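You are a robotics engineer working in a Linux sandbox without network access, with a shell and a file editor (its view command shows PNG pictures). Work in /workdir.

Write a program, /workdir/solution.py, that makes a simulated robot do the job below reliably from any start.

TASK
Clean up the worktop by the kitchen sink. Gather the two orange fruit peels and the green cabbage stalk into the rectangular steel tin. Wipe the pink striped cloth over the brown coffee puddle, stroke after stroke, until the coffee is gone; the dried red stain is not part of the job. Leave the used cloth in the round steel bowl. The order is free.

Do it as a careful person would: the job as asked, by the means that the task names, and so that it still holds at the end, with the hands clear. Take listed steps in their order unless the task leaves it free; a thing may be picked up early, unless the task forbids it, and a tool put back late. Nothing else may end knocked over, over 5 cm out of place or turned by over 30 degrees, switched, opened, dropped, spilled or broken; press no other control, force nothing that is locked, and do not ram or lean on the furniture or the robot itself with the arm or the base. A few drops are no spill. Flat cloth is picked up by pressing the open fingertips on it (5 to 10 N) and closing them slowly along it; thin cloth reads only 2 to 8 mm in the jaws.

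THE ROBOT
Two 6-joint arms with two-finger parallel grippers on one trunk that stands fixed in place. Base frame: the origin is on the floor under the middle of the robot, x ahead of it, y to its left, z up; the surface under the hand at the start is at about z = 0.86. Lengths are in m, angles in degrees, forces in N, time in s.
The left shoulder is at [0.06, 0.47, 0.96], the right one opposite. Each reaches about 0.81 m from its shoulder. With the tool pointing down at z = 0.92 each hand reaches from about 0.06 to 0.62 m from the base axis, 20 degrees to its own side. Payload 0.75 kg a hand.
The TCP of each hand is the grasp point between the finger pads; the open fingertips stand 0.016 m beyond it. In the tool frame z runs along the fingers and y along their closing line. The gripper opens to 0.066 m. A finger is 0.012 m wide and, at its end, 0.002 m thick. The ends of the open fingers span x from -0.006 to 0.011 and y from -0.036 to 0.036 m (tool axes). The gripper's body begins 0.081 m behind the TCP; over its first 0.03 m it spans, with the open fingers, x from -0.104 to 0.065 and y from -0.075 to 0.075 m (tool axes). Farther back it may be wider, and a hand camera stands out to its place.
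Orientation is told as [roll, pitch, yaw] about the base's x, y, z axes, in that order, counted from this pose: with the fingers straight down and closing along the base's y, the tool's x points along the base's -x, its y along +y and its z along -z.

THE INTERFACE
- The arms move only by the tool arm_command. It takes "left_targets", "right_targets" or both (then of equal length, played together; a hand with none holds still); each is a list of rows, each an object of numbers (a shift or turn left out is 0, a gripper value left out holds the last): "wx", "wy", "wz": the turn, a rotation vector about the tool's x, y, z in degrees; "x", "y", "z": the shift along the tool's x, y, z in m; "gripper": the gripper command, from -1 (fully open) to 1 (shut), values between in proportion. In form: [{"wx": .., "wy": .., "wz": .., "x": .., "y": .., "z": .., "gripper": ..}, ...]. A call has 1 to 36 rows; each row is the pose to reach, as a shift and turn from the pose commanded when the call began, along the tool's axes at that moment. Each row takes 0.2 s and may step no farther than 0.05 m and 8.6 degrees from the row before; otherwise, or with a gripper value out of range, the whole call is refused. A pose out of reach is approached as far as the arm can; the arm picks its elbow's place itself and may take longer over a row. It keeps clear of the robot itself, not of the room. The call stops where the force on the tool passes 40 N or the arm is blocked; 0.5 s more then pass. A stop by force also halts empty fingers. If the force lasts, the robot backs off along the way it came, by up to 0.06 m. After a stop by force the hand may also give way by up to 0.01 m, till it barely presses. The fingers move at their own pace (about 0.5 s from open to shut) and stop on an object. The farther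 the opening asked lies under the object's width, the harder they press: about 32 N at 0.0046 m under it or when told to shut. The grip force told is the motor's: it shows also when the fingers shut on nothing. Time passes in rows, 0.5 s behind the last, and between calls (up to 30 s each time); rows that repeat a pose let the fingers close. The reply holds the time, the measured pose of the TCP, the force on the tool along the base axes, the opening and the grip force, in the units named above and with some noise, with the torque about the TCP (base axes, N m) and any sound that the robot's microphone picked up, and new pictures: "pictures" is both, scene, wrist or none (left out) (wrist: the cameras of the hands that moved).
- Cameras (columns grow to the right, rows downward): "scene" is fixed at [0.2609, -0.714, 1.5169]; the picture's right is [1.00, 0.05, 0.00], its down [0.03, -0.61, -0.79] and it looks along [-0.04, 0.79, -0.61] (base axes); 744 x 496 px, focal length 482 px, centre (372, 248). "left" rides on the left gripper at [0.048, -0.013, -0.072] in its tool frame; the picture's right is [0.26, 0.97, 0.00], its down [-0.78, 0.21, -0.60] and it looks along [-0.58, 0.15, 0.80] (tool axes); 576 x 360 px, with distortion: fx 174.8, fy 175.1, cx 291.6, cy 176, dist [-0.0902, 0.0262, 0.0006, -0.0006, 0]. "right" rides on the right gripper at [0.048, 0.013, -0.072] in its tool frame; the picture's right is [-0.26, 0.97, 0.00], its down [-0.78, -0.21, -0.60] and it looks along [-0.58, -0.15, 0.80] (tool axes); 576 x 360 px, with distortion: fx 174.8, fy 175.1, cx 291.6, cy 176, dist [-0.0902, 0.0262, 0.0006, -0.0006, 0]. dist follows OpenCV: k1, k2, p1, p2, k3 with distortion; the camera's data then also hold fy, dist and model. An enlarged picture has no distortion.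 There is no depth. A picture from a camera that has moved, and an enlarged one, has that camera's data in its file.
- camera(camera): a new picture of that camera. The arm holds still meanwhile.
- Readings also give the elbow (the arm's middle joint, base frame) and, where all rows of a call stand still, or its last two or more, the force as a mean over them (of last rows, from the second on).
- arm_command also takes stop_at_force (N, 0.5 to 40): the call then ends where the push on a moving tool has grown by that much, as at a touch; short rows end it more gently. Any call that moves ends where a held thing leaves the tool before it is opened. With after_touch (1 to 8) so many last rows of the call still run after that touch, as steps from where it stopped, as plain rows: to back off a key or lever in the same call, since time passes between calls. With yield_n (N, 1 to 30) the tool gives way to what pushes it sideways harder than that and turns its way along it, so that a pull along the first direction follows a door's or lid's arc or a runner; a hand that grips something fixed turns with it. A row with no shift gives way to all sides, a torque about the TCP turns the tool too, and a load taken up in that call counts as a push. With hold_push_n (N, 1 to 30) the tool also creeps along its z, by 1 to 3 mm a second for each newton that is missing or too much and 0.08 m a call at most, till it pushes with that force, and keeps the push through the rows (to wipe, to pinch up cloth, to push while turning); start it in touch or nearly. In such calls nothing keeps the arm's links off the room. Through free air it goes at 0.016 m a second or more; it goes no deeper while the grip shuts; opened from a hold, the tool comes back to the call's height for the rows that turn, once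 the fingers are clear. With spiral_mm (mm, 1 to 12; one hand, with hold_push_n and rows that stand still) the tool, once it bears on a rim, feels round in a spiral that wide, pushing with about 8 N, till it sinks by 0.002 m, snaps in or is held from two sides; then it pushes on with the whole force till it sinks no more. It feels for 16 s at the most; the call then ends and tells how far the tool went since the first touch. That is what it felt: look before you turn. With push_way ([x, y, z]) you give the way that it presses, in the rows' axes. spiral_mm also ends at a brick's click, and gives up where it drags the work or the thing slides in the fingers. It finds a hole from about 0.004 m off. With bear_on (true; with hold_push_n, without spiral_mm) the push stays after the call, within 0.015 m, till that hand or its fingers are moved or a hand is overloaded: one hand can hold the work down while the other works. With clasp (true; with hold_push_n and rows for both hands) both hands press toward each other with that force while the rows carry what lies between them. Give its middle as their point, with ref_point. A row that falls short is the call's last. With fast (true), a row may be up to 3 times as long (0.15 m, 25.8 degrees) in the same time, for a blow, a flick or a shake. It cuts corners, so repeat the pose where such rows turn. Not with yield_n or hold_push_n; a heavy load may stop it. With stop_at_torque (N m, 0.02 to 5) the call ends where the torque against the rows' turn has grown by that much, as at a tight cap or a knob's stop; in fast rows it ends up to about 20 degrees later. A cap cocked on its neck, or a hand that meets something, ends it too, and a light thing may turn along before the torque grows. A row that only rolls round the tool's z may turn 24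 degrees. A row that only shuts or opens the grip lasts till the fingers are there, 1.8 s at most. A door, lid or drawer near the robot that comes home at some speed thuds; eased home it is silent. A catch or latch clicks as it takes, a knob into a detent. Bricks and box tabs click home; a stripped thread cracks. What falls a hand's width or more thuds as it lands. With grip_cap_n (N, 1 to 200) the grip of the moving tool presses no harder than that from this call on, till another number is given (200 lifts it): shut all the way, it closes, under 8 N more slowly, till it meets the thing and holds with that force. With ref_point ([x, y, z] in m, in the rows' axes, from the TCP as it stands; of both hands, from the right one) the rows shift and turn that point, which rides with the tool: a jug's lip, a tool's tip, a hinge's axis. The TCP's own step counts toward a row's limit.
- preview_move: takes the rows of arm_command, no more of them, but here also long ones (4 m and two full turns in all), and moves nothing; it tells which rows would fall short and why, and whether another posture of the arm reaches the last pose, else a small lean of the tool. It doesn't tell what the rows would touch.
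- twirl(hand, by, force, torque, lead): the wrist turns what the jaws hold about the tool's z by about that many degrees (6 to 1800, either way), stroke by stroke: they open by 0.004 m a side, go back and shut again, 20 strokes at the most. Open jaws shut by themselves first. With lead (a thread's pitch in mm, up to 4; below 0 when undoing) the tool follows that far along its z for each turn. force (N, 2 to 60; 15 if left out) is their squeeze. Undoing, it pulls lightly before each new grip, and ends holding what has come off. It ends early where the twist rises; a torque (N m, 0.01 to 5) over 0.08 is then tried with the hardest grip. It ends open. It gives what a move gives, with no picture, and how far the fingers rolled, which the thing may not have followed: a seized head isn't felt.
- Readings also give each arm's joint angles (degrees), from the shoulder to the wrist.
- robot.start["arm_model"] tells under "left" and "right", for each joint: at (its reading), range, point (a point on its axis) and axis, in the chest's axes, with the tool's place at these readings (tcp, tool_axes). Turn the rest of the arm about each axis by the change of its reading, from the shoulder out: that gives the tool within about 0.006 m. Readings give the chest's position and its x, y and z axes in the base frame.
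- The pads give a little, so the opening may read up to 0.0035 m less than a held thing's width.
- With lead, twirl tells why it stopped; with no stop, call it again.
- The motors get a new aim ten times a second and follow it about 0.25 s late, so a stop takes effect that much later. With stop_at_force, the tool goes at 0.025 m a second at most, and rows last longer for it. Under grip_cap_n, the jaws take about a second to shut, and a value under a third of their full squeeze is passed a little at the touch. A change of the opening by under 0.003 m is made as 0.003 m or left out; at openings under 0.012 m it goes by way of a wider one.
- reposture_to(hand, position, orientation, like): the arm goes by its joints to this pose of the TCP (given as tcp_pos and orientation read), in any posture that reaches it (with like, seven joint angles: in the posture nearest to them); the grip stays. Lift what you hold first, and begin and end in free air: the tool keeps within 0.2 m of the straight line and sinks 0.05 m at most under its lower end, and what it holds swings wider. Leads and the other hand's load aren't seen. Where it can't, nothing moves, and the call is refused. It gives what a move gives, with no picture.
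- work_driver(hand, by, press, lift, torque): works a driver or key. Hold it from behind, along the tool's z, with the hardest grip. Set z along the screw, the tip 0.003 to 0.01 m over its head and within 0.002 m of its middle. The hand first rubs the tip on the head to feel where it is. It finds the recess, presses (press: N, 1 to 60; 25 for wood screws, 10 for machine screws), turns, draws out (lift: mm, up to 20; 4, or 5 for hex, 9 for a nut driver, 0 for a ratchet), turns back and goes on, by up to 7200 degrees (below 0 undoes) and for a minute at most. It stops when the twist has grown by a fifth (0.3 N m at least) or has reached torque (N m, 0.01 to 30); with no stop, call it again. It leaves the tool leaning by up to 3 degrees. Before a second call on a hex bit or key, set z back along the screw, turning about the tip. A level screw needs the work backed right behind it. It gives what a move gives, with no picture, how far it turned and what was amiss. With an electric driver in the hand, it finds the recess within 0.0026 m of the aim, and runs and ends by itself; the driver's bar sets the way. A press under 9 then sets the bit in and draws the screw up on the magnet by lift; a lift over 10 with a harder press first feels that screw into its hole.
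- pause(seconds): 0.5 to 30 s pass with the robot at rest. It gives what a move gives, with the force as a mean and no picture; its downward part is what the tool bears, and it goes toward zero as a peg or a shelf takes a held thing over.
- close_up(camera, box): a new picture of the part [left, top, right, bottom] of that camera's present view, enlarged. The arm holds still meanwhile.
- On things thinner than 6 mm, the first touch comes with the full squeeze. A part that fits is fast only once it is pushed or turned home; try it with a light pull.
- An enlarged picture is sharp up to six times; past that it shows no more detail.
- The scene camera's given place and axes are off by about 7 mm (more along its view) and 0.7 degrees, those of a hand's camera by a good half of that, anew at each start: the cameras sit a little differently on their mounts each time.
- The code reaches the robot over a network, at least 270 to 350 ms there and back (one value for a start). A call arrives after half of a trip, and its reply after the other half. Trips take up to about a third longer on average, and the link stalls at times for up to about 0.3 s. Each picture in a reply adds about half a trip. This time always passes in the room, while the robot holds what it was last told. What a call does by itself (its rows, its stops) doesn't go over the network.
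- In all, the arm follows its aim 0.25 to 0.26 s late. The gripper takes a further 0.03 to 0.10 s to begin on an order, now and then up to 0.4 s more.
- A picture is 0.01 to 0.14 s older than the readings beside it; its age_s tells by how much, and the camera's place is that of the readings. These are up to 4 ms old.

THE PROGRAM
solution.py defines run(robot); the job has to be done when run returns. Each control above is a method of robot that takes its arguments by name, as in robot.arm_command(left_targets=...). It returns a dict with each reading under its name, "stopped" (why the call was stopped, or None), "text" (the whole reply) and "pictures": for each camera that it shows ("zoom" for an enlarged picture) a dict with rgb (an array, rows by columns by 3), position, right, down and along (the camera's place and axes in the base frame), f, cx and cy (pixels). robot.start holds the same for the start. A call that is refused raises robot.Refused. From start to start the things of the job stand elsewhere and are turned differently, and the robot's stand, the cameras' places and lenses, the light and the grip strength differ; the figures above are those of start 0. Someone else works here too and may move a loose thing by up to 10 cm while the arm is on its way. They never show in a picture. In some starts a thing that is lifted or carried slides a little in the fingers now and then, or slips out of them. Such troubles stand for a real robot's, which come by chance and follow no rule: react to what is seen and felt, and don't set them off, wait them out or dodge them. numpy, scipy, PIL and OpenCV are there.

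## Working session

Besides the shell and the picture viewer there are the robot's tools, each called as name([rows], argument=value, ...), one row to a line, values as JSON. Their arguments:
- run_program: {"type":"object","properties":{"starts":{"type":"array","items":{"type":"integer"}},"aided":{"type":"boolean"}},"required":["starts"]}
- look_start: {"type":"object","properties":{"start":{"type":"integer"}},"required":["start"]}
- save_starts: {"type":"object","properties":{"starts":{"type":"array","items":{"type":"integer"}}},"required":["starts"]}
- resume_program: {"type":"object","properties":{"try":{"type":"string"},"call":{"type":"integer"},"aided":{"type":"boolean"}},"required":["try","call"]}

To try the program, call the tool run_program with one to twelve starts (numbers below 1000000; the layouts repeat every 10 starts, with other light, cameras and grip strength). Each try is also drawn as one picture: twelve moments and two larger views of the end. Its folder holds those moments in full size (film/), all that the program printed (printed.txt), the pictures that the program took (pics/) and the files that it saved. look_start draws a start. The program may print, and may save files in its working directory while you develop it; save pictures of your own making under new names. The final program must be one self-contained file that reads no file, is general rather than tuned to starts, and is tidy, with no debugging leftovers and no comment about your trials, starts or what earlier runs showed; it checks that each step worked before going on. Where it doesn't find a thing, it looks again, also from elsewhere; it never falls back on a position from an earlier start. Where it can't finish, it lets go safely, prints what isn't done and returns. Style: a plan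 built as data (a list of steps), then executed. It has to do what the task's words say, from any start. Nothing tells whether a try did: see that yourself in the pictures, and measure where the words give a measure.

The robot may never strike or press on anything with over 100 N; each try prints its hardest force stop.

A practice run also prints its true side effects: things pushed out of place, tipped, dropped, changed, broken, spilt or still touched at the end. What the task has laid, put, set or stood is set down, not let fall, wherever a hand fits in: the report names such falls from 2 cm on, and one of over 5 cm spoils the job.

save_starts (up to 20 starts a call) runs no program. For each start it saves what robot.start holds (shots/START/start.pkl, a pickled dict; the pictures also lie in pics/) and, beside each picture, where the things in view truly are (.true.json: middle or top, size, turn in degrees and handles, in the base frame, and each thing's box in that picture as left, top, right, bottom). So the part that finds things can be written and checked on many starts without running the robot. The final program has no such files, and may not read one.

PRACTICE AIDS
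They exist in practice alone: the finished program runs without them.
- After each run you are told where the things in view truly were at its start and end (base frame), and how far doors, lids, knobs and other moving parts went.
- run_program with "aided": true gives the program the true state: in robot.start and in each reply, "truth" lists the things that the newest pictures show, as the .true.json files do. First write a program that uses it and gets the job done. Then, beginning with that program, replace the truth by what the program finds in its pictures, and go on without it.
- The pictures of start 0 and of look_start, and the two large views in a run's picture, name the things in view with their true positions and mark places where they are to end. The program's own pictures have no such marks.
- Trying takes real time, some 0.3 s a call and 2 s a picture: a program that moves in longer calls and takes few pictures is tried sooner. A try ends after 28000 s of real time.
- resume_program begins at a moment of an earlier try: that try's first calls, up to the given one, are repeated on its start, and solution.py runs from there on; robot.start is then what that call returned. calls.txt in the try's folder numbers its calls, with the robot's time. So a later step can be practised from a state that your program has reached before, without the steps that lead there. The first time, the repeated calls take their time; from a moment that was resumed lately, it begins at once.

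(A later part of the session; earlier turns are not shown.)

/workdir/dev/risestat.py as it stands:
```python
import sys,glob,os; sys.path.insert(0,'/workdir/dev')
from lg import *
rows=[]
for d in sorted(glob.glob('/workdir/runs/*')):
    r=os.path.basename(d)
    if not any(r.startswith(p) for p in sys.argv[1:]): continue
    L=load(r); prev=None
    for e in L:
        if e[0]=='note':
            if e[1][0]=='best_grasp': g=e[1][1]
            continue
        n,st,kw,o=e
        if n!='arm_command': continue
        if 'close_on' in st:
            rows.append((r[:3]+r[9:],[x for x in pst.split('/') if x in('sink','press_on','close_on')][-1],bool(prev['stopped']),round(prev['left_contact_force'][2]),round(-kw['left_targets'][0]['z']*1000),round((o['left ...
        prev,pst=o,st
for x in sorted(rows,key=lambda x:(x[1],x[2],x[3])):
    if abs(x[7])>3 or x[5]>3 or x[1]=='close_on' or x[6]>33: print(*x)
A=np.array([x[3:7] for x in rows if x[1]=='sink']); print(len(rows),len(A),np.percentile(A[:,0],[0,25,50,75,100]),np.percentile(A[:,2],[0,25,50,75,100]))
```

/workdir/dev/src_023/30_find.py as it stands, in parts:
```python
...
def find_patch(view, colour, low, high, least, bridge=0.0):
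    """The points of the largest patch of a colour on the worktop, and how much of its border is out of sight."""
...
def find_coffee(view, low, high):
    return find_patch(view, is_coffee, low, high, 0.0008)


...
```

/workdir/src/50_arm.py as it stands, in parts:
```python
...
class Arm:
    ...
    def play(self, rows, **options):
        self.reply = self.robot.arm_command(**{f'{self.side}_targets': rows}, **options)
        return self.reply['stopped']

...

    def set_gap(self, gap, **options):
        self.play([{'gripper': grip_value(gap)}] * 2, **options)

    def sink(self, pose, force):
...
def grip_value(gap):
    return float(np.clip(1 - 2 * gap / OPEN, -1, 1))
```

run_program(starts=[264813,8421,630008,19,123455,999992])

```text
start 264813: the program ran to its end; ended at 310 s after 140 calls; force stops 0; side effects: none; picture: runs/023_start264813/film.png
truly, at the start (base frame, m): fruit peel middle [0.326, 0.056, 0.867], turned 122.0 degrees; steel loaf tin middle [0.398, 0.211, 0.89], turned -34.0 degrees; cabbage stalk middle [0.384, 0.054, 0.867], turned -90.0 degrees; fruit peel middle [0.458, 0.062, 0.867], turned -85.0 degrees; dish cloth middle [0.403, -0.253, 0.861], its own corners [[0.329, -0.173, 0.861], [0.324, -0.322, 0.862], [0.474, -0.33, 0.861], [0.478, -0.18, 0.862]], 100% lying open; scrap bowl middle [0.421, -0.086, 0.88], turned 1.0 degrees; food waste dryer start button middle [0.518, -0.28, 1.03], slid to -0.0 (shut 0.0, open 0.002); UV steriliser start button middle [0.524, 0.11, 1.175], slid to -0.0 (shut 0.0, open 0.002); steriliser door middle [0.516, 0.226, 1.009], turned to 0.0 degrees (shut 0.0, open 100.0); food waste dryer lid middle [0.648, -0.22, 1.124], turned to -0.0 degrees (shut 0.0, open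 95.0); food waste dryer middle [0.65, -0.22, 0.97], turned -90.0 degrees; dishwasher program dial middle [0.306, -0.148, 0.737], turned to 0.0 degrees (shut 0.0, open 240.0); UV steriliser middle [0.665, 0.23, 1.035], turned -90.0 degrees
truly, at the end (base frame, m): fruit peel middle [0.382, 0.186, 0.871], turned 146.0 degrees; steel loaf tin middle [0.398, 0.211, 0.89], turned -34.0 degrees; cabbage stalk middle [0.402, 0.21, 0.879], turned -33.0 degrees; fruit peel middle [0.407, 0.228, 0.879], turned -33.0 degrees; dish cloth middle [0.416, -0.078, 0.878], its own corners [[0.42, -0.019, 0.872], [0.375, -0.093, 0.867], [0.476, -0.113, 0.867], [0.428, -0.034, 0.867]], 32% lying open; scrap bowl middle [0.421, -0.086, 0.88], turned 1.0 degrees; food waste dryer start button middle [0.518, -0.28, 1.03], slid to -0.0 (shut 0.0, open 0.002); steriliser door middle [0.516, 0.226, 1.009], turned to 0.0 degrees (shut 0.0, open 100.0); dial middle [0.48, 0.53, 0.908], turned to 0.0 degrees (shut 0.0, open 355.0); UV steriliser start button middle [0.524, 0.11, 1.175], slid to -0.0 (shut 0.0, open 0.002); kitchen timer middle [0.48, 0.53, 0.877], turned -90.0 degrees; food waste dryer lid middle [0.648, -0.22, 1.124], turned to -0.0 degrees (shut 0.0, open 95.0); gas hob front left knob middle [0.415, 0.625, 0.88], turned to 0.0 degrees (shut 0.0, open 160.0); UV steriliser middle [0.665, 0.23, 1.035], turned -90.0 degrees; food waste dryer middle [0.65, -0.22, 0.97], turned -90.0 degrees; gas hob back left knob middle [0.535, 0.625, 0.88], turned to 0.0 degrees (shut 0.0, open 160.0)
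truly, parts that move: food waste dryer start button slides from 0 (shut) to 2 (open) mm: -0 at the start, -0 to -0 on the way, -0 at the end; UV steriliser start button slides from 0 (shut) to 2 (open) mm: -0 at the start, -0 to -0 on the way, -0 at the end; steriliser door turns from 0 (shut) to 100 (open) degrees: 0 at the start, 0 to 0 on the way, 0 at the end; food waste dryer lid turns from 0 (shut) to 95 (open) degrees: -0 at the start, -0 to -0 on the way, -0 at the end; dishwasher program dial turns from 0 (shut) to 240 (open) degrees: 0 at the start, 0 to 0 on the way, 0 at the end; dishwasher start button slides from 0 (shut) to 2 (open) mm: -0 at the start, -0 to -0 on the way, -0 at the end; dial turns from 0 (shut) to 355 (open) degrees: 0 at the start, 0 to 0 on the way, 0 at the end; cutlery drawer slides from 0 (shut) to 390 (open) mm: 0 at the start, 0 to 0 on the way, 0 at the end
All done.
cpu 21 s

start 8421: the program ran to its end; ended at 326 s after 141 calls; force stops 0; side effects: none; picture: runs/023_start8421/film.png
truly, at the start (base frame, m): fruit peel middle [0.329, 0.049, 0.867], turned -90.0 degrees; steel loaf tin middle [0.394, 0.256, 0.89], turned -25.0 degrees; cabbage stalk middle [0.391, 0.057, 0.867], turned 88.0 degrees; fruit peel middle [0.439, 0.049, 0.867], turned -90.0 degrees; dish cloth middle [0.403, -0.253, 0.861], its own corners [[0.329, -0.173, 0.861], [0.324, -0.322, 0.862], [0.474, -0.33, 0.861], [0.478, -0.18, 0.862]], 100% lying open; scrap bowl middle [0.39, -0.08, 0.88], turned -90.0 degrees; UV steriliser start button middle [0.524, 0.11, 1.175], slid to -0.0 (shut 0.0, open 0.002); food waste dryer start button middle [0.518, -0.28, 1.03], slid to -0.0 (shut 0.0, open 0.002); steriliser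 door middle [0.516, 0.226, 1.009], turned to 0.0 degrees (shut 0.0, open 100.0); food waste dryer lid middle [0.648, -0.22, 1.124], turned to -0.0 degrees (shut 0.0, open 95.0); food waste dryer middle [0.65, -0.22, 0.97], turned -90.0 degrees; dishwasher program dial middle [0.306, -0.148, 0.737], turned to 0.0 degrees (shut 0.0, open 240.0); UV steriliser middle [0.665, 0.23, 1.035], turned -90.0 degrees
truly, at the end (base frame, m): fruit peel middle [0.378, 0.216, 0.871], turned -24.0 degrees; steel loaf tin middle [0.394, 0.256, 0.89], turned -25.0 degrees; cabbage stalk middle [0.404, 0.268, 0.871], turned -68.0 degrees; fruit peel middle [0.391, 0.243, 0.879], turned -27.0 degrees; dish cloth middle [0.381, -0.077, 0.878], its own corners [[0.386, -0.018, 0.867], [0.342, -0.123, 0.871], [0.416, -0.094, 0.868], [0.417, -0.023, 0.872]], 33% lying open; scrap bowl middle [0.39, -0.08, 0.88], turned -90.0 degrees; food waste dryer start button middle [0.518, -0.28, 1.03], slid to -0.0 (shut 0.0, open 0.002); steriliser door middle [0.516, 0.226, 1.009], turned to 0.0 degrees (shut 0.0, open 100.0); dial middle [0.48, 0.53, 0.908], turned to 0.0 degrees (shut 0.0, open 355.0); UV steriliser start button middle [0.524, 0.11, 1.175], slid to -0.0 (shut 0.0, open 0.002); kitchen timer middle [0.48, 0.53, 0.877], turned -90.0 degrees; food waste dryer lid middle [0.648, -0.22, 1.124], turned to -0.0 degrees (shut 0.0, open 95.0); gas hob front left knob middle [0.415, 0.625, 0.88], turned to 0.0 degrees (shut 0.0, open 160.0); UV steriliser middle [0.665, 0.23, 1.035], turned -90.0 degrees; food waste dryer middle [0.65, -0.22, 0.97], turned -90.0 degrees; dishwasher program dial middle [0.306, -0.148, 0.737], turned to 0.0 degrees (shut 0.0, open 240.0)
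truly, parts that move: UV steriliser start button slides from 0 (shut) to 2 (open) mm: -0 at the start, -0 to -0 on the way, -0 at the end; food waste dryer start button slides from 0 (shut) to 2 (open) mm: -0 at the start, -0 to -0 on the way, -0 at the end; steriliser door turns from 0 (shut) to 100 (open) degrees: 0 at the start, 0 to 0 on the way, 0 at the end; food waste dryer lid turns from 0 (shut) to 95 (open) degrees: -0 at the start, -0 to -0 on the way, -0 at the end; dishwasher program dial turns from 0 (shut) to 240 (open) degrees: 0 at the start, 0 to 0 on the way, 0 at the end; dishwasher start button slides from 0 (shut) to 2 (open) mm: -0 at the start, -0 to -0 on the way, -0 at the end; dial turns from 0 (shut) to 355 (open) degrees: 0 at the start, 0 to 0 on the way, 0 at the end; cutlery drawer slides from 0 (shut) to 390 (open) mm: 0 at the start, 0 to 0 on the way, 0 at the end
All done.
cpu 23 s

start 630008: the program ran to its end; ended at 333 s after 143 calls; force stops 0; side effects: none; picture: runs/023_start630008/film.png
truly, at the start (base frame, m): fruit peel middle [0.229, 0.049, 0.867], turned -90.0 degrees; steel loaf tin middle [0.304, 0.197, 0.89], turned 77.0 degrees; cabbage stalk middle [0.29, 0.066, 0.867], turned 16.0 degrees; fruit peel middle [0.376, 0.033, 0.867], turned 173.0 degrees; dish cloth middle [0.303, -0.253, 0.861], its own corners [[0.229, -0.173, 0.861], [0.224, -0.322, 0.862], [0.374, -0.33, 0.861], [0.378, -0.18, 0.862]], 100% lying open; scrap bowl middle [0.29, -0.08, 0.88], turned -90.0 degrees; UV steriliser start button middle [0.423, 0.11, 1.175], slid to -0.0 (shut 0.0, open 0.002); food waste dryer start button middle [0.418, -0.28, 1.03], slid to -0.0 (shut 0.0, open 0.002); steriliser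 door middle [0.416, 0.226, 1.009], turned to 0.0 degrees (shut 0.0, open 100.0); food waste dryer lid middle [0.548, -0.22, 1.124], turned to -0.0 degrees (shut 0.0, open 95.0); UV steriliser middle [0.565, 0.23, 1.035], turned -90.0 degrees; food waste dryer middle [0.55, -0.22, 0.97], turned -90.0 degrees
truly, at the end (base frame, m): fruit peel middle [0.248, 0.212, 0.871], turned -105.0 degrees; steel loaf tin middle [0.298, 0.2, 0.89], turned 78.0 degrees; cabbage stalk middle [0.319, 0.2, 0.871], turned 76.0 degrees; fruit peel middle [0.283, 0.205, 0.871], turned -109.0 degrees; dish cloth middle [0.288, -0.077, 0.879], its own corners [[0.285, -0.017, 0.867], [0.267, -0.09, 0.867], [0.287, -0.12, 0.877], [0.306, -0.041, 0.867]], 31% lying open; scrap bowl middle [0.29, -0.08, 0.88], turned -90.0 degrees; food waste dryer start button middle [0.418, -0.28, 1.03], slid to -0.0 (shut 0.0, open 0.002); steriliser door middle [0.416, 0.226, 1.009], turned to 0.0 degrees (shut 0.0, open 100.0); dial middle [0.38, 0.53, 0.908], turned to 0.0 degrees (shut 0.0, open 355.0); UV steriliser start button middle [0.423, 0.11, 1.175], slid to -0.0 (shut 0.0, open 0.002); kitchen timer middle [0.38, 0.53, 0.877], turned -90.0 degrees; food waste dryer lid middle [0.548, -0.22, 1.124], turned to -0.0 degrees (shut 0.0, open 95.0); pepper mill middle [0.5, 0.5, 0.95], turned -90.0 degrees; gas hob front left knob middle [0.315, 0.625, 0.88], turned to 0.0 degrees (shut 0.0, open 160.0); UV steriliser middle [0.565, 0.23, 1.035], turned -90.0 degrees; food waste dryer middle [0.55, -0.22, 0.97], turned -90.0 degrees
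truly, parts that move: UV steriliser start button slides from 0 (shut) to 2 (open) mm: -0 at the start, -0 to -0 on the way, -0 at the end; food waste dryer start button slides from 0 (shut) to 2 (open) mm: -0 at the start, -0 to -0 on the way, -0 at the end; steriliser door turns from 0 (shut) to 100 (open) degrees: 0 at the start, 0 to 0 on the way, 0 at the end; food waste dryer lid turns from 0 (shut) to 95 (open) degrees: -0 at the start, -0 to -0 on the way, -0 at the end; dishwasher program dial turns from 0 (shut) to 240 (open) degrees: 0 at the start, 0 to 0 on the way, 0 at the end; dial turns from 0 (shut) to 355 (open) degrees: 0 at the start, 0 to 0 on the way, 0 at the end; cutlery drawer slides from 0 (shut) to 390 (open) mm: 0 at the start, 0 to 0 on the way, 0 at the end; utensil drawer slides from 0 (shut) to 390 (open) mm: 0 at the start, 0 to 0 on the way, 0 at the end
All done.
cpu 23 s

start 19: the program ran to its end; ended at 312 s after 137 calls; force stops 0; side effects: none; picture: runs/023_start19/film.png
truly, at the start (base frame, m): fruit peel middle [0.279, 0.149, 0.867], turned -90.0 degrees; steel loaf tin middle [0.375, 0.377, 0.89], turned 145.0 degrees; cabbage stalk middle [0.412, 0.243, 0.867], turned 48.0 degrees; fruit peel middle [0.302, 0.243, 0.867], turned 143.0 degrees; dish cloth middle [0.353, -0.153, 0.861], its own corners [[0.279, -0.073, 0.861], [0.274, -0.222, 0.862], [0.424, -0.23, 0.861], [0.428, -0.08, 0.862]], 100% lying open; scrap bowl middle [0.34, 0.02, 0.88], turned -90.0 degrees; UV steriliser start button middle [0.474, 0.21, 1.175], slid to -0.0 (shut 0.0, open 0.002); steriliser door middle [0.466, 0.326, 1.009], turned to 0.0 degrees (shut 0.0, open 100.0); food waste dryer start button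 middle [0.468, -0.18, 1.03], slid to -0.0 (shut 0.0, open 0.002); UV steriliser middle [0.615, 0.33, 1.035], turned -90.0 degrees; food waste dryer lid middle [0.598, -0.12, 1.124], turned to -0.0 degrees (shut 0.0, open 95.0); food waste dryer middle [0.6, -0.12, 0.97], turned -90.0 degrees; dishwasher program dial middle [0.256, -0.048, 0.737], turned to 0.0 degrees (shut 0.0, open 240.0); dishwasher power button middle [0.265, 0.009, 0.731], slid to -0.0 (shut 0.0, open 0.002); cutlery drawer middle [0.461, 0.411, 0.718], slid to 0.0 (shut 0.0, open 0.39); dial middle [0.43, 0.63, 0.908], turned to 0.0 degrees (shut 0.0, open 355.0)
truly, at the end (base frame, m): fruit peel middle [0.362, 0.352, 0.871], turned -36.0 degrees; steel loaf tin middle [0.375, 0.377, 0.89], turned 145.0 degrees; cabbage stalk middle [0.339, 0.336, 0.88], turned -22.0 degrees; fruit peel middle [0.365, 0.361, 0.885], turned 152.0 degrees; dish cloth middle [0.337, 0.028, 0.887], its own corners [[0.294, 0.074, 0.878], [0.319, 0.008, 0.869], [0.33, -0.039, 0.868], [0.34, 0.085, 0.87]], 27% lying open; scrap bowl middle [0.34, 0.02, 0.88], turned -90.0 degrees; food waste dryer start button middle [0.468, -0.18, 1.03], slid to -0.0 (shut 0.0, open 0.002); steriliser door middle [0.466, 0.326, 1.009], turned to 0.0 degrees (shut 0.0, open 100.0); dial middle [0.43, 0.63, 0.908], turned to 0.0 degrees (shut 0.0, open 355.0); UV steriliser start button middle [0.474, 0.21, 1.175], slid to -0.0 (shut 0.0, open 0.002); kitchen timer middle [0.43, 0.63, 0.877], turned -90.0 degrees; food waste dryer lid middle [0.598, -0.12, 1.124], turned to -0.0 degrees (shut 0.0, open 95.0); pepper mill middle [0.55, 0.6, 0.95], turned -90.0 degrees; gas hob front left knob middle [0.365, 0.725, 0.88], turned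 to 0.0 degrees (shut 0.0, open 160.0); food waste dryer middle [0.6, -0.12, 0.97], turned -90.0 degrees; dishwasher start button middle [0.265, -0.326, 0.731], slid to -0.0 (shut 0.0, open 0.002)
truly, parts that move: UV steriliser start button slides from 0 (shut) to 2 (open) mm: -0 at the start, -0 to -0 on the way, -0 at the end; steriliser door turns from 0 (shut) to 100 (open) degrees: 0 at the start, 0 to 0 on the way, 0 at the end; food waste dryer start button slides from 0 (shut) to 2 (open) mm: -0 at the start, -0 to -0 on the way, -0 at the end; food waste dryer lid turns from 0 (shut) to 95 (open) degrees: -0 at the start, -0 to -0 on the way, -0 at the end; dishwasher program dial turns from 0 (shut) to 240 (open) degrees: 0 at the start, 0 to 0 on the way, 0 at the end; dishwasher power button slides from 0 (shut) to 2 (open) mm: -0 at the start, -0 to -0 on the way, -0 at the end; cutlery drawer slides from 0 (shut) to 390 (open) mm: 0 at the start, 0 to 0 on the way, 0 at the end; dial turns from 0 (shut) to 355 (open) degrees: 0 at the start, 0 to 0 on the way, 0 at the end
All done.
cpu 22 s

start 123455: the program ran to its end; ended at 292 s after 137 calls; force stops 0; side effects: none; picture: runs/023_start123455/film.png
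truly, at the start (base frame, m): fruit peel middle [0.229, 0.099, 0.867], turned -90.0 degrees; steel loaf tin middle [0.27, 0.185, 0.89], turned -91.0 degrees; cabbage stalk middle [0.284, 0.104, 0.867], turned -90.0 degrees; fruit peel middle [0.352, 0.099, 0.867], turned -90.0 degrees; dish cloth middle [0.303, -0.203, 0.861], its own corners [[0.229, -0.123, 0.861], [0.224, -0.272, 0.862], [0.374, -0.28, 0.861], [0.378, -0.13, 0.862]], 100% lying open; scrap bowl middle [0.29, -0.03, 0.88], turned -90.0 degrees; food waste dryer start button middle [0.418, -0.23, 1.03], slid to -0.0 (shut 0.0, open 0.002); UV steriliser start button middle [0.423, 0.16, 1.175], slid to -0.0 (shut 0.0, open 0.002); food waste dryer lid middle [0.548, -0.17, 1.124], turned to -0.0 degrees (shut 0.0, open 95.0); steriliser door middle [0.416, 0.276, 1.009], turned to 0.0 degrees (shut 0.0, open 100.0); food waste dryer middle [0.55, -0.17, 0.97], turned -90.0 degrees; UV steriliser middle [0.565, 0.28, 1.035], turned -90.0 degrees; dishwasher program dial middle [0.206, -0.098, 0.737], turned to 0.0 degrees (shut 0.0, open 240.0)
truly, at the end (base frame, m): fruit peel middle [0.227, 0.185, 0.871], turned -90.0 degrees; steel loaf tin middle [0.269, 0.185, 0.89], turned -91.0 degrees; cabbage stalk middle [0.296, 0.181, 0.871], turned -93.0 degrees; fruit peel middle [0.265, 0.181, 0.877], turned -91.0 degrees; dish cloth middle [0.284, -0.022, 0.875], its own corners [[0.32, 0.024, 0.867], [0.236, -0.049, 0.873], [0.31, -0.059, 0.867], [0.296, -0.009, 0.867]], 33% lying open; scrap bowl middle [0.29, -0.03, 0.88], turned -90.0 degrees; food waste dryer start button middle [0.418, -0.23, 1.03], slid to -0.0 (shut 0.0, open 0.002); steriliser door middle [0.416, 0.276, 1.009],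 turned to 0.0 degrees (shut 0.0, open 100.0); dial middle [0.38, 0.58, 0.908], turned to 0.0 degrees (shut 0.0, open 355.0); UV steriliser start button middle [0.423, 0.16, 1.175], slid to -0.0 (shut 0.0, open 0.002); kitchen timer middle [0.38, 0.58, 0.877], turned -90.0 degrees; food waste dryer lid middle [0.548, -0.17, 1.124], turned to -0.0 degrees (shut 0.0, open 95.0); pepper mill middle [0.5, 0.55, 0.95], turned -90.0 degrees; gas hob front left knob middle [0.315, 0.675, 0.88], turned to 0.0 degrees (shut 0.0, open 160.0); UV steriliser middle [0.565, 0.28, 1.035], turned -90.0 degrees; food waste dryer middle [0.55, -0.17, 0.97], turned -90.0 degrees
truly, parts that move: food waste dryer start button slides from 0 (shut) to 2 (open) mm: -0 at the start, -0 to -0 on the way, -0 at the end; UV steriliser start button slides from 0 (shut) to 2 (open) mm: -0 at the start, -0 to -0 on the way, -0 at the end; food waste dryer lid turns from 0 (shut) to 95 (open) degrees: -0 at the start, -0 to -0 on the way, -0 at the end; steriliser door turns from 0 (shut) to 100 (open) degrees: 0 at the start, 0 to 0 on the way, 0 at the end; dishwasher program dial turns from 0 (shut) to 240 (open) degrees: 0 at the start, 0 to 0 on the way, 0 at the end; dial turns from 0 (shut) to 355 (open) degrees: 0 at the start, 0 to 0 on the way, 0 at the end; cutlery drawer slides from 0 (shut) to 390 (open) mm: 0 at the start, 0 to 0 on the way, 0 at the end; gas hob front left knob turns from 0 (shut) to 160 (open) degrees: 0 at the start, 0 to 0 on the way, 0 at the end
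All done.
cpu 18 s

start 999992: the program ran to its end; ended at 309 s after 141 calls; force stops 0; side effects: none; picture: runs/023_start999992/film.png
truly, at the start (base frame, m): fruit peel middle [0.279, 0.099, 0.867], turned -90.0 degrees; steel loaf tin middle [0.341, 0.222, 0.89], turned -86.0 degrees; cabbage stalk middle [0.334, 0.104, 0.867], turned -90.0 degrees; fruit peel middle [0.402, 0.091, 0.867], turned 30.0 degrees; dish cloth middle [0.353, -0.203, 0.861], its own corners [[0.279, -0.123, 0.861], [0.274, -0.272, 0.862], [0.424, -0.28, 0.861], [0.428, -0.13, 0.862]], 100% lying open; scrap bowl middle [0.34, -0.03, 0.88], turned -90.0 degrees; UV steriliser start button middle [0.474, 0.16, 1.175], slid to -0.0 (shut 0.0, open 0.002); food waste dryer start button middle [0.468, -0.23, 1.03], slid to -0.0 (shut 0.0, open 0.002); steriliser door middle [0.466, 0.276, 1.009], turned to 0.0 degrees (shut 0.0, open 100.0); food waste dryer lid middle [0.598, -0.17, 1.124], turned to -0.0 degrees (shut 0.0, open 95.0); dishwasher program dial middle [0.256, -0.098, 0.737], turned to 0.0 degrees (shut 0.0, open 240.0); food waste dryer middle [0.6, -0.17, 0.97], turned -90.0 degrees; UV steriliser middle [0.615, 0.28, 1.035], turned -90.0 degrees
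truly, at the end (base frame, m): fruit peel middle [0.285, 0.216, 0.871], turned -80.0 degrees; steel loaf tin middle [0.338, 0.222, 0.89], turned -86.0 degrees; cabbage stalk middle [0.375, 0.22, 0.871], turned -109.0 degrees; fruit peel middle [0.33, 0.222, 0.871], turned 93.0 degrees; dish cloth middle [0.335, -0.023, 0.882], its own corners [[0.3, 0.034, 0.902], [0.298, -0.076, 0.868], [0.343, -0.06, 0.867], [0.33, 0.016, 0.867]], 29% lying open; scrap bowl middle [0.34, -0.03, 0.88], turned -90.0 degrees; food waste dryer start button middle [0.468, -0.23, 1.03], slid to -0.0 (shut 0.0, open 0.002); steriliser door middle [0.466, 0.276, 1.009], turned to 0.0 degrees (shut 0.0, open 100.0); dial middle [0.43, 0.58, 0.908], turned to 0.0 degrees (shut 0.0, open 355.0); UV steriliser start button middle [0.474, 0.16, 1.175], slid to -0.0 (shut 0.0, open 0.002); kitchen timer middle [0.43, 0.58, 0.877], turned -90.0 degrees; food waste dryer lid middle [0.598, -0.17, 1.124], turned to -0.0 degrees (shut 0.0, open 95.0); gas hob front left knob middle [0.365, 0.675, 0.88], turned to 0.0 degrees (shut 0.0, open 160.0); UV steriliser middle [0.615, 0.28, 1.035], turned -90.0 degrees; food waste dryer middle [0.6, -0.17, 0.97], turned -90.0 degrees; gas hob back left knob middle [0.485, 0.675, 0.88], turned to 0.0 degrees (shut 0.0, open 160.0)
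truly, parts that move: UV steriliser start button slides from 0 (shut) to 2 (open) mm: -0 at the start, -0 to -0 on the way, -0 at the end; food waste dryer start button slides from 0 (shut) to 2 (open) mm: -0 at the start, -0 to -0 on the way, -0 at the end; steriliser door turns from 0 (shut) to 100 (open) degrees: 0 at the start, 0 to 0 on the way, 0 at the end; food waste dryer lid turns from 0 (shut) to 95 (open) degrees: -0 at the start, -0 to -0 on the way, -0 at the end; dishwasher program dial turns from 0 (shut) to 240 (open) degrees: 0 at the start, 0 to 0 on the way, 0 at the end; dial turns from 0 (shut) to 355 (open) degrees: 0 at the start, 0 to 0 on the way, 0 at the end; cutlery drawer slides from 0 (shut) to 390 (open) mm: 0 at the start, 0 to 0 on the way, 0 at the end; utensil drawer slides from 0 (shut) to 390 (open) mm: 0 at the start, 0 to 0 on the way, 0 at the end
All done.
cpu 21 s
```

```bash
cd /workdir; python dev/coffee.py 023; python dev/risestat.py 023; python dev/pinchstat.py 023; python - <<'E'
def sub(f,a,b):
    s=open(f).read(); assert s.count(a)==1,(f,a,s.count(a)); open(f,'w').write(s.replace(a,b))
sub('src/30_find.py',"find_patch(view, is_coffee, low, high, 0.0008)","find_patch(view, is_coffee, low, high, 0.0005)")
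sub('src/50_arm.py','''    def set_gap(self, gap, **options):
        self.play([{'gripper': grip_value(gap)}] * 2, **options)
''','''    def set_gap(self, gap):
        self.play([{'gripper': grip_value(gap)}] * 2)
''')
E
dev/build.sh final; python - <<'E'
import ast,re,collections
s=open('/workdir/solution.py').read(); t=ast.parse(s)
names=collections.Counter(re.findall(r'[A-Za-z_]\w*',re.sub(r'""".*?"""|#[^\n]*','',s,flags=re.S)))
defs=[n.name for n in ast.walk(t) if isinstance(n,(ast.FunctionDef,ast.ClassDef))]+[x.id for n in t.body if isinstance(n,ast.Assign) for x in ast.walk(n.targets[0]) if isinstance(x,ast.Name)]
defs+=[n.attr for n in ast.walk(t) if isinstance(n,ast.Attribute) and isinstance(n.ctx,ast.Store)]+[a.asname or a.name for n in t.body if isinstance(n,(ast.Import,ast.ImportFrom)) for a in n.names]
print('unused',[d for d in set(defs) if names[d]<2])
print('long',[i+1 for i,l in enumerate(s.split('\n')) if len(l)>120], 'lines',s.count('\n'), 'triple blank' , '\n\n\n\n' in s)
print(re.findall(r'open\(|pickle|truth|import os|debug',s))
E
```

```text
023_start123455 puddle 29 cm2 | after: 154_right.png in sight 1.00 max tint 0.008
023_start19 puddle 31 cm2 | after: 155_right.png in sight 1.00 max tint 0.011
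023_start264813 puddle 36 cm2 | after: 159_right.png in sight 1.00 max tint 0.005
023_start630008 puddle 33 cm2 | after: 162_right.png in sight 1.00 max tint 0.006
023_start8421 puddle 33 cm2 | after: 161_right.png in sight 1.00 max tint 0.007
023_start999992 puddle 32 cm2 | after: 158_right.png in sight 1.00 max tint 0.007
023630008 press_on False 8 10 1.6 35 -1 22
0238421 press_on False 10 11 2.1 32 -10 -8
023123455 sink True -3 0 4.8 32 -1 22
023630008 sink True -3 0 2.6 30 5 19
0238421 sink True -1 2 1.6 30 -6 -10
023264813 sink True 1 3 -0.9 48 -8 35
023999992 sink True 4 6 5.3 29 0 15
24 18 [-4. -2. -1.  1.  4.] [-0.9    0.325  0.9    1.9    5.3  ]
023_start123455 shift (0,0,0) gap 7.4 far finger up by -1.4 -> -0.6 deg tcp shift (3,2,-1) F (0,-2,14)
023_start19 shift (0,0,0) gap 5.0 far finger up by -0.9 -> -0.1 deg tcp shift (2,4,-1) F (1,1,11)
023_start264813 shift (0,0,0) gap 3.0 far finger up by -0.4 -> 0.5 deg tcp shift (4,3,0) F (2,2,12)
023_start630008 shift (0,0,0) gap 2.2 far finger up by -0.5 -> 0.0 deg tcp shift (3,3,0) F (-1,-1,12)
023_start8421 shift (0,0,0) gap 2.9 far finger up by -0.4 -> 0.6 deg tcp shift (4,3,0) F (-6,-2,12)
023_start999992 shift (0,0,0) gap 2.6 far finger up by -0.4 -> 0.2 deg tcp shift (2,3,0) F (-2,0,10)
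unused ['run']
long [] lines 1499 triple blank False
[]
```

View /workdir/dev/z.png

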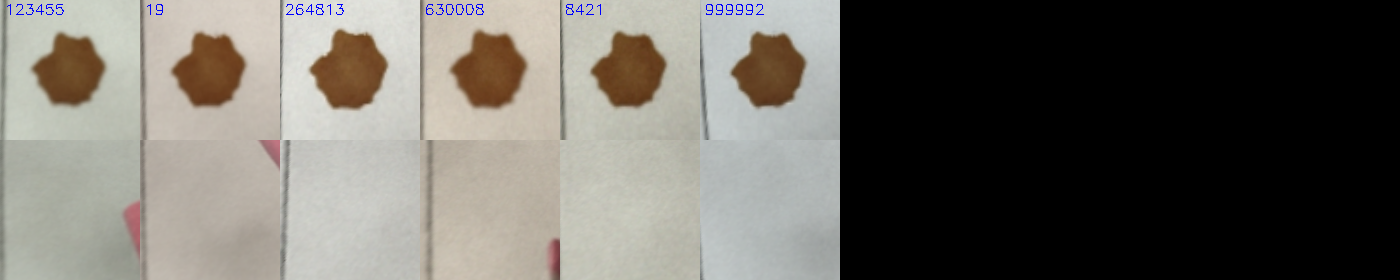

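```bash
cd /workdir && wc -l solution.py && python -m py_compile solution.py && echo ok && grep -n "open(\|truth\|pickle\|import " solution.py | head -30; ls; ls runs 2>/dev/null | tail -5
```

```text
1499 solution.py
ok
6:from copy import copy
7:from dataclasses import dataclass, replace
8:from functools import lru_cache
9:from itertools import product
10:from typing import Callable
12:import cv2
13:import numpy as np
14:from scipy.ndimage import map_coordinates
15:from scipy.optimize import minimize
16:from scipy.spatial.transform import Rotation
__pycache__
dev
pics
runs
shots
solution.py
src
start0
023_start19
023_start264813
023_start630008
023_start8421
023_start999992
```

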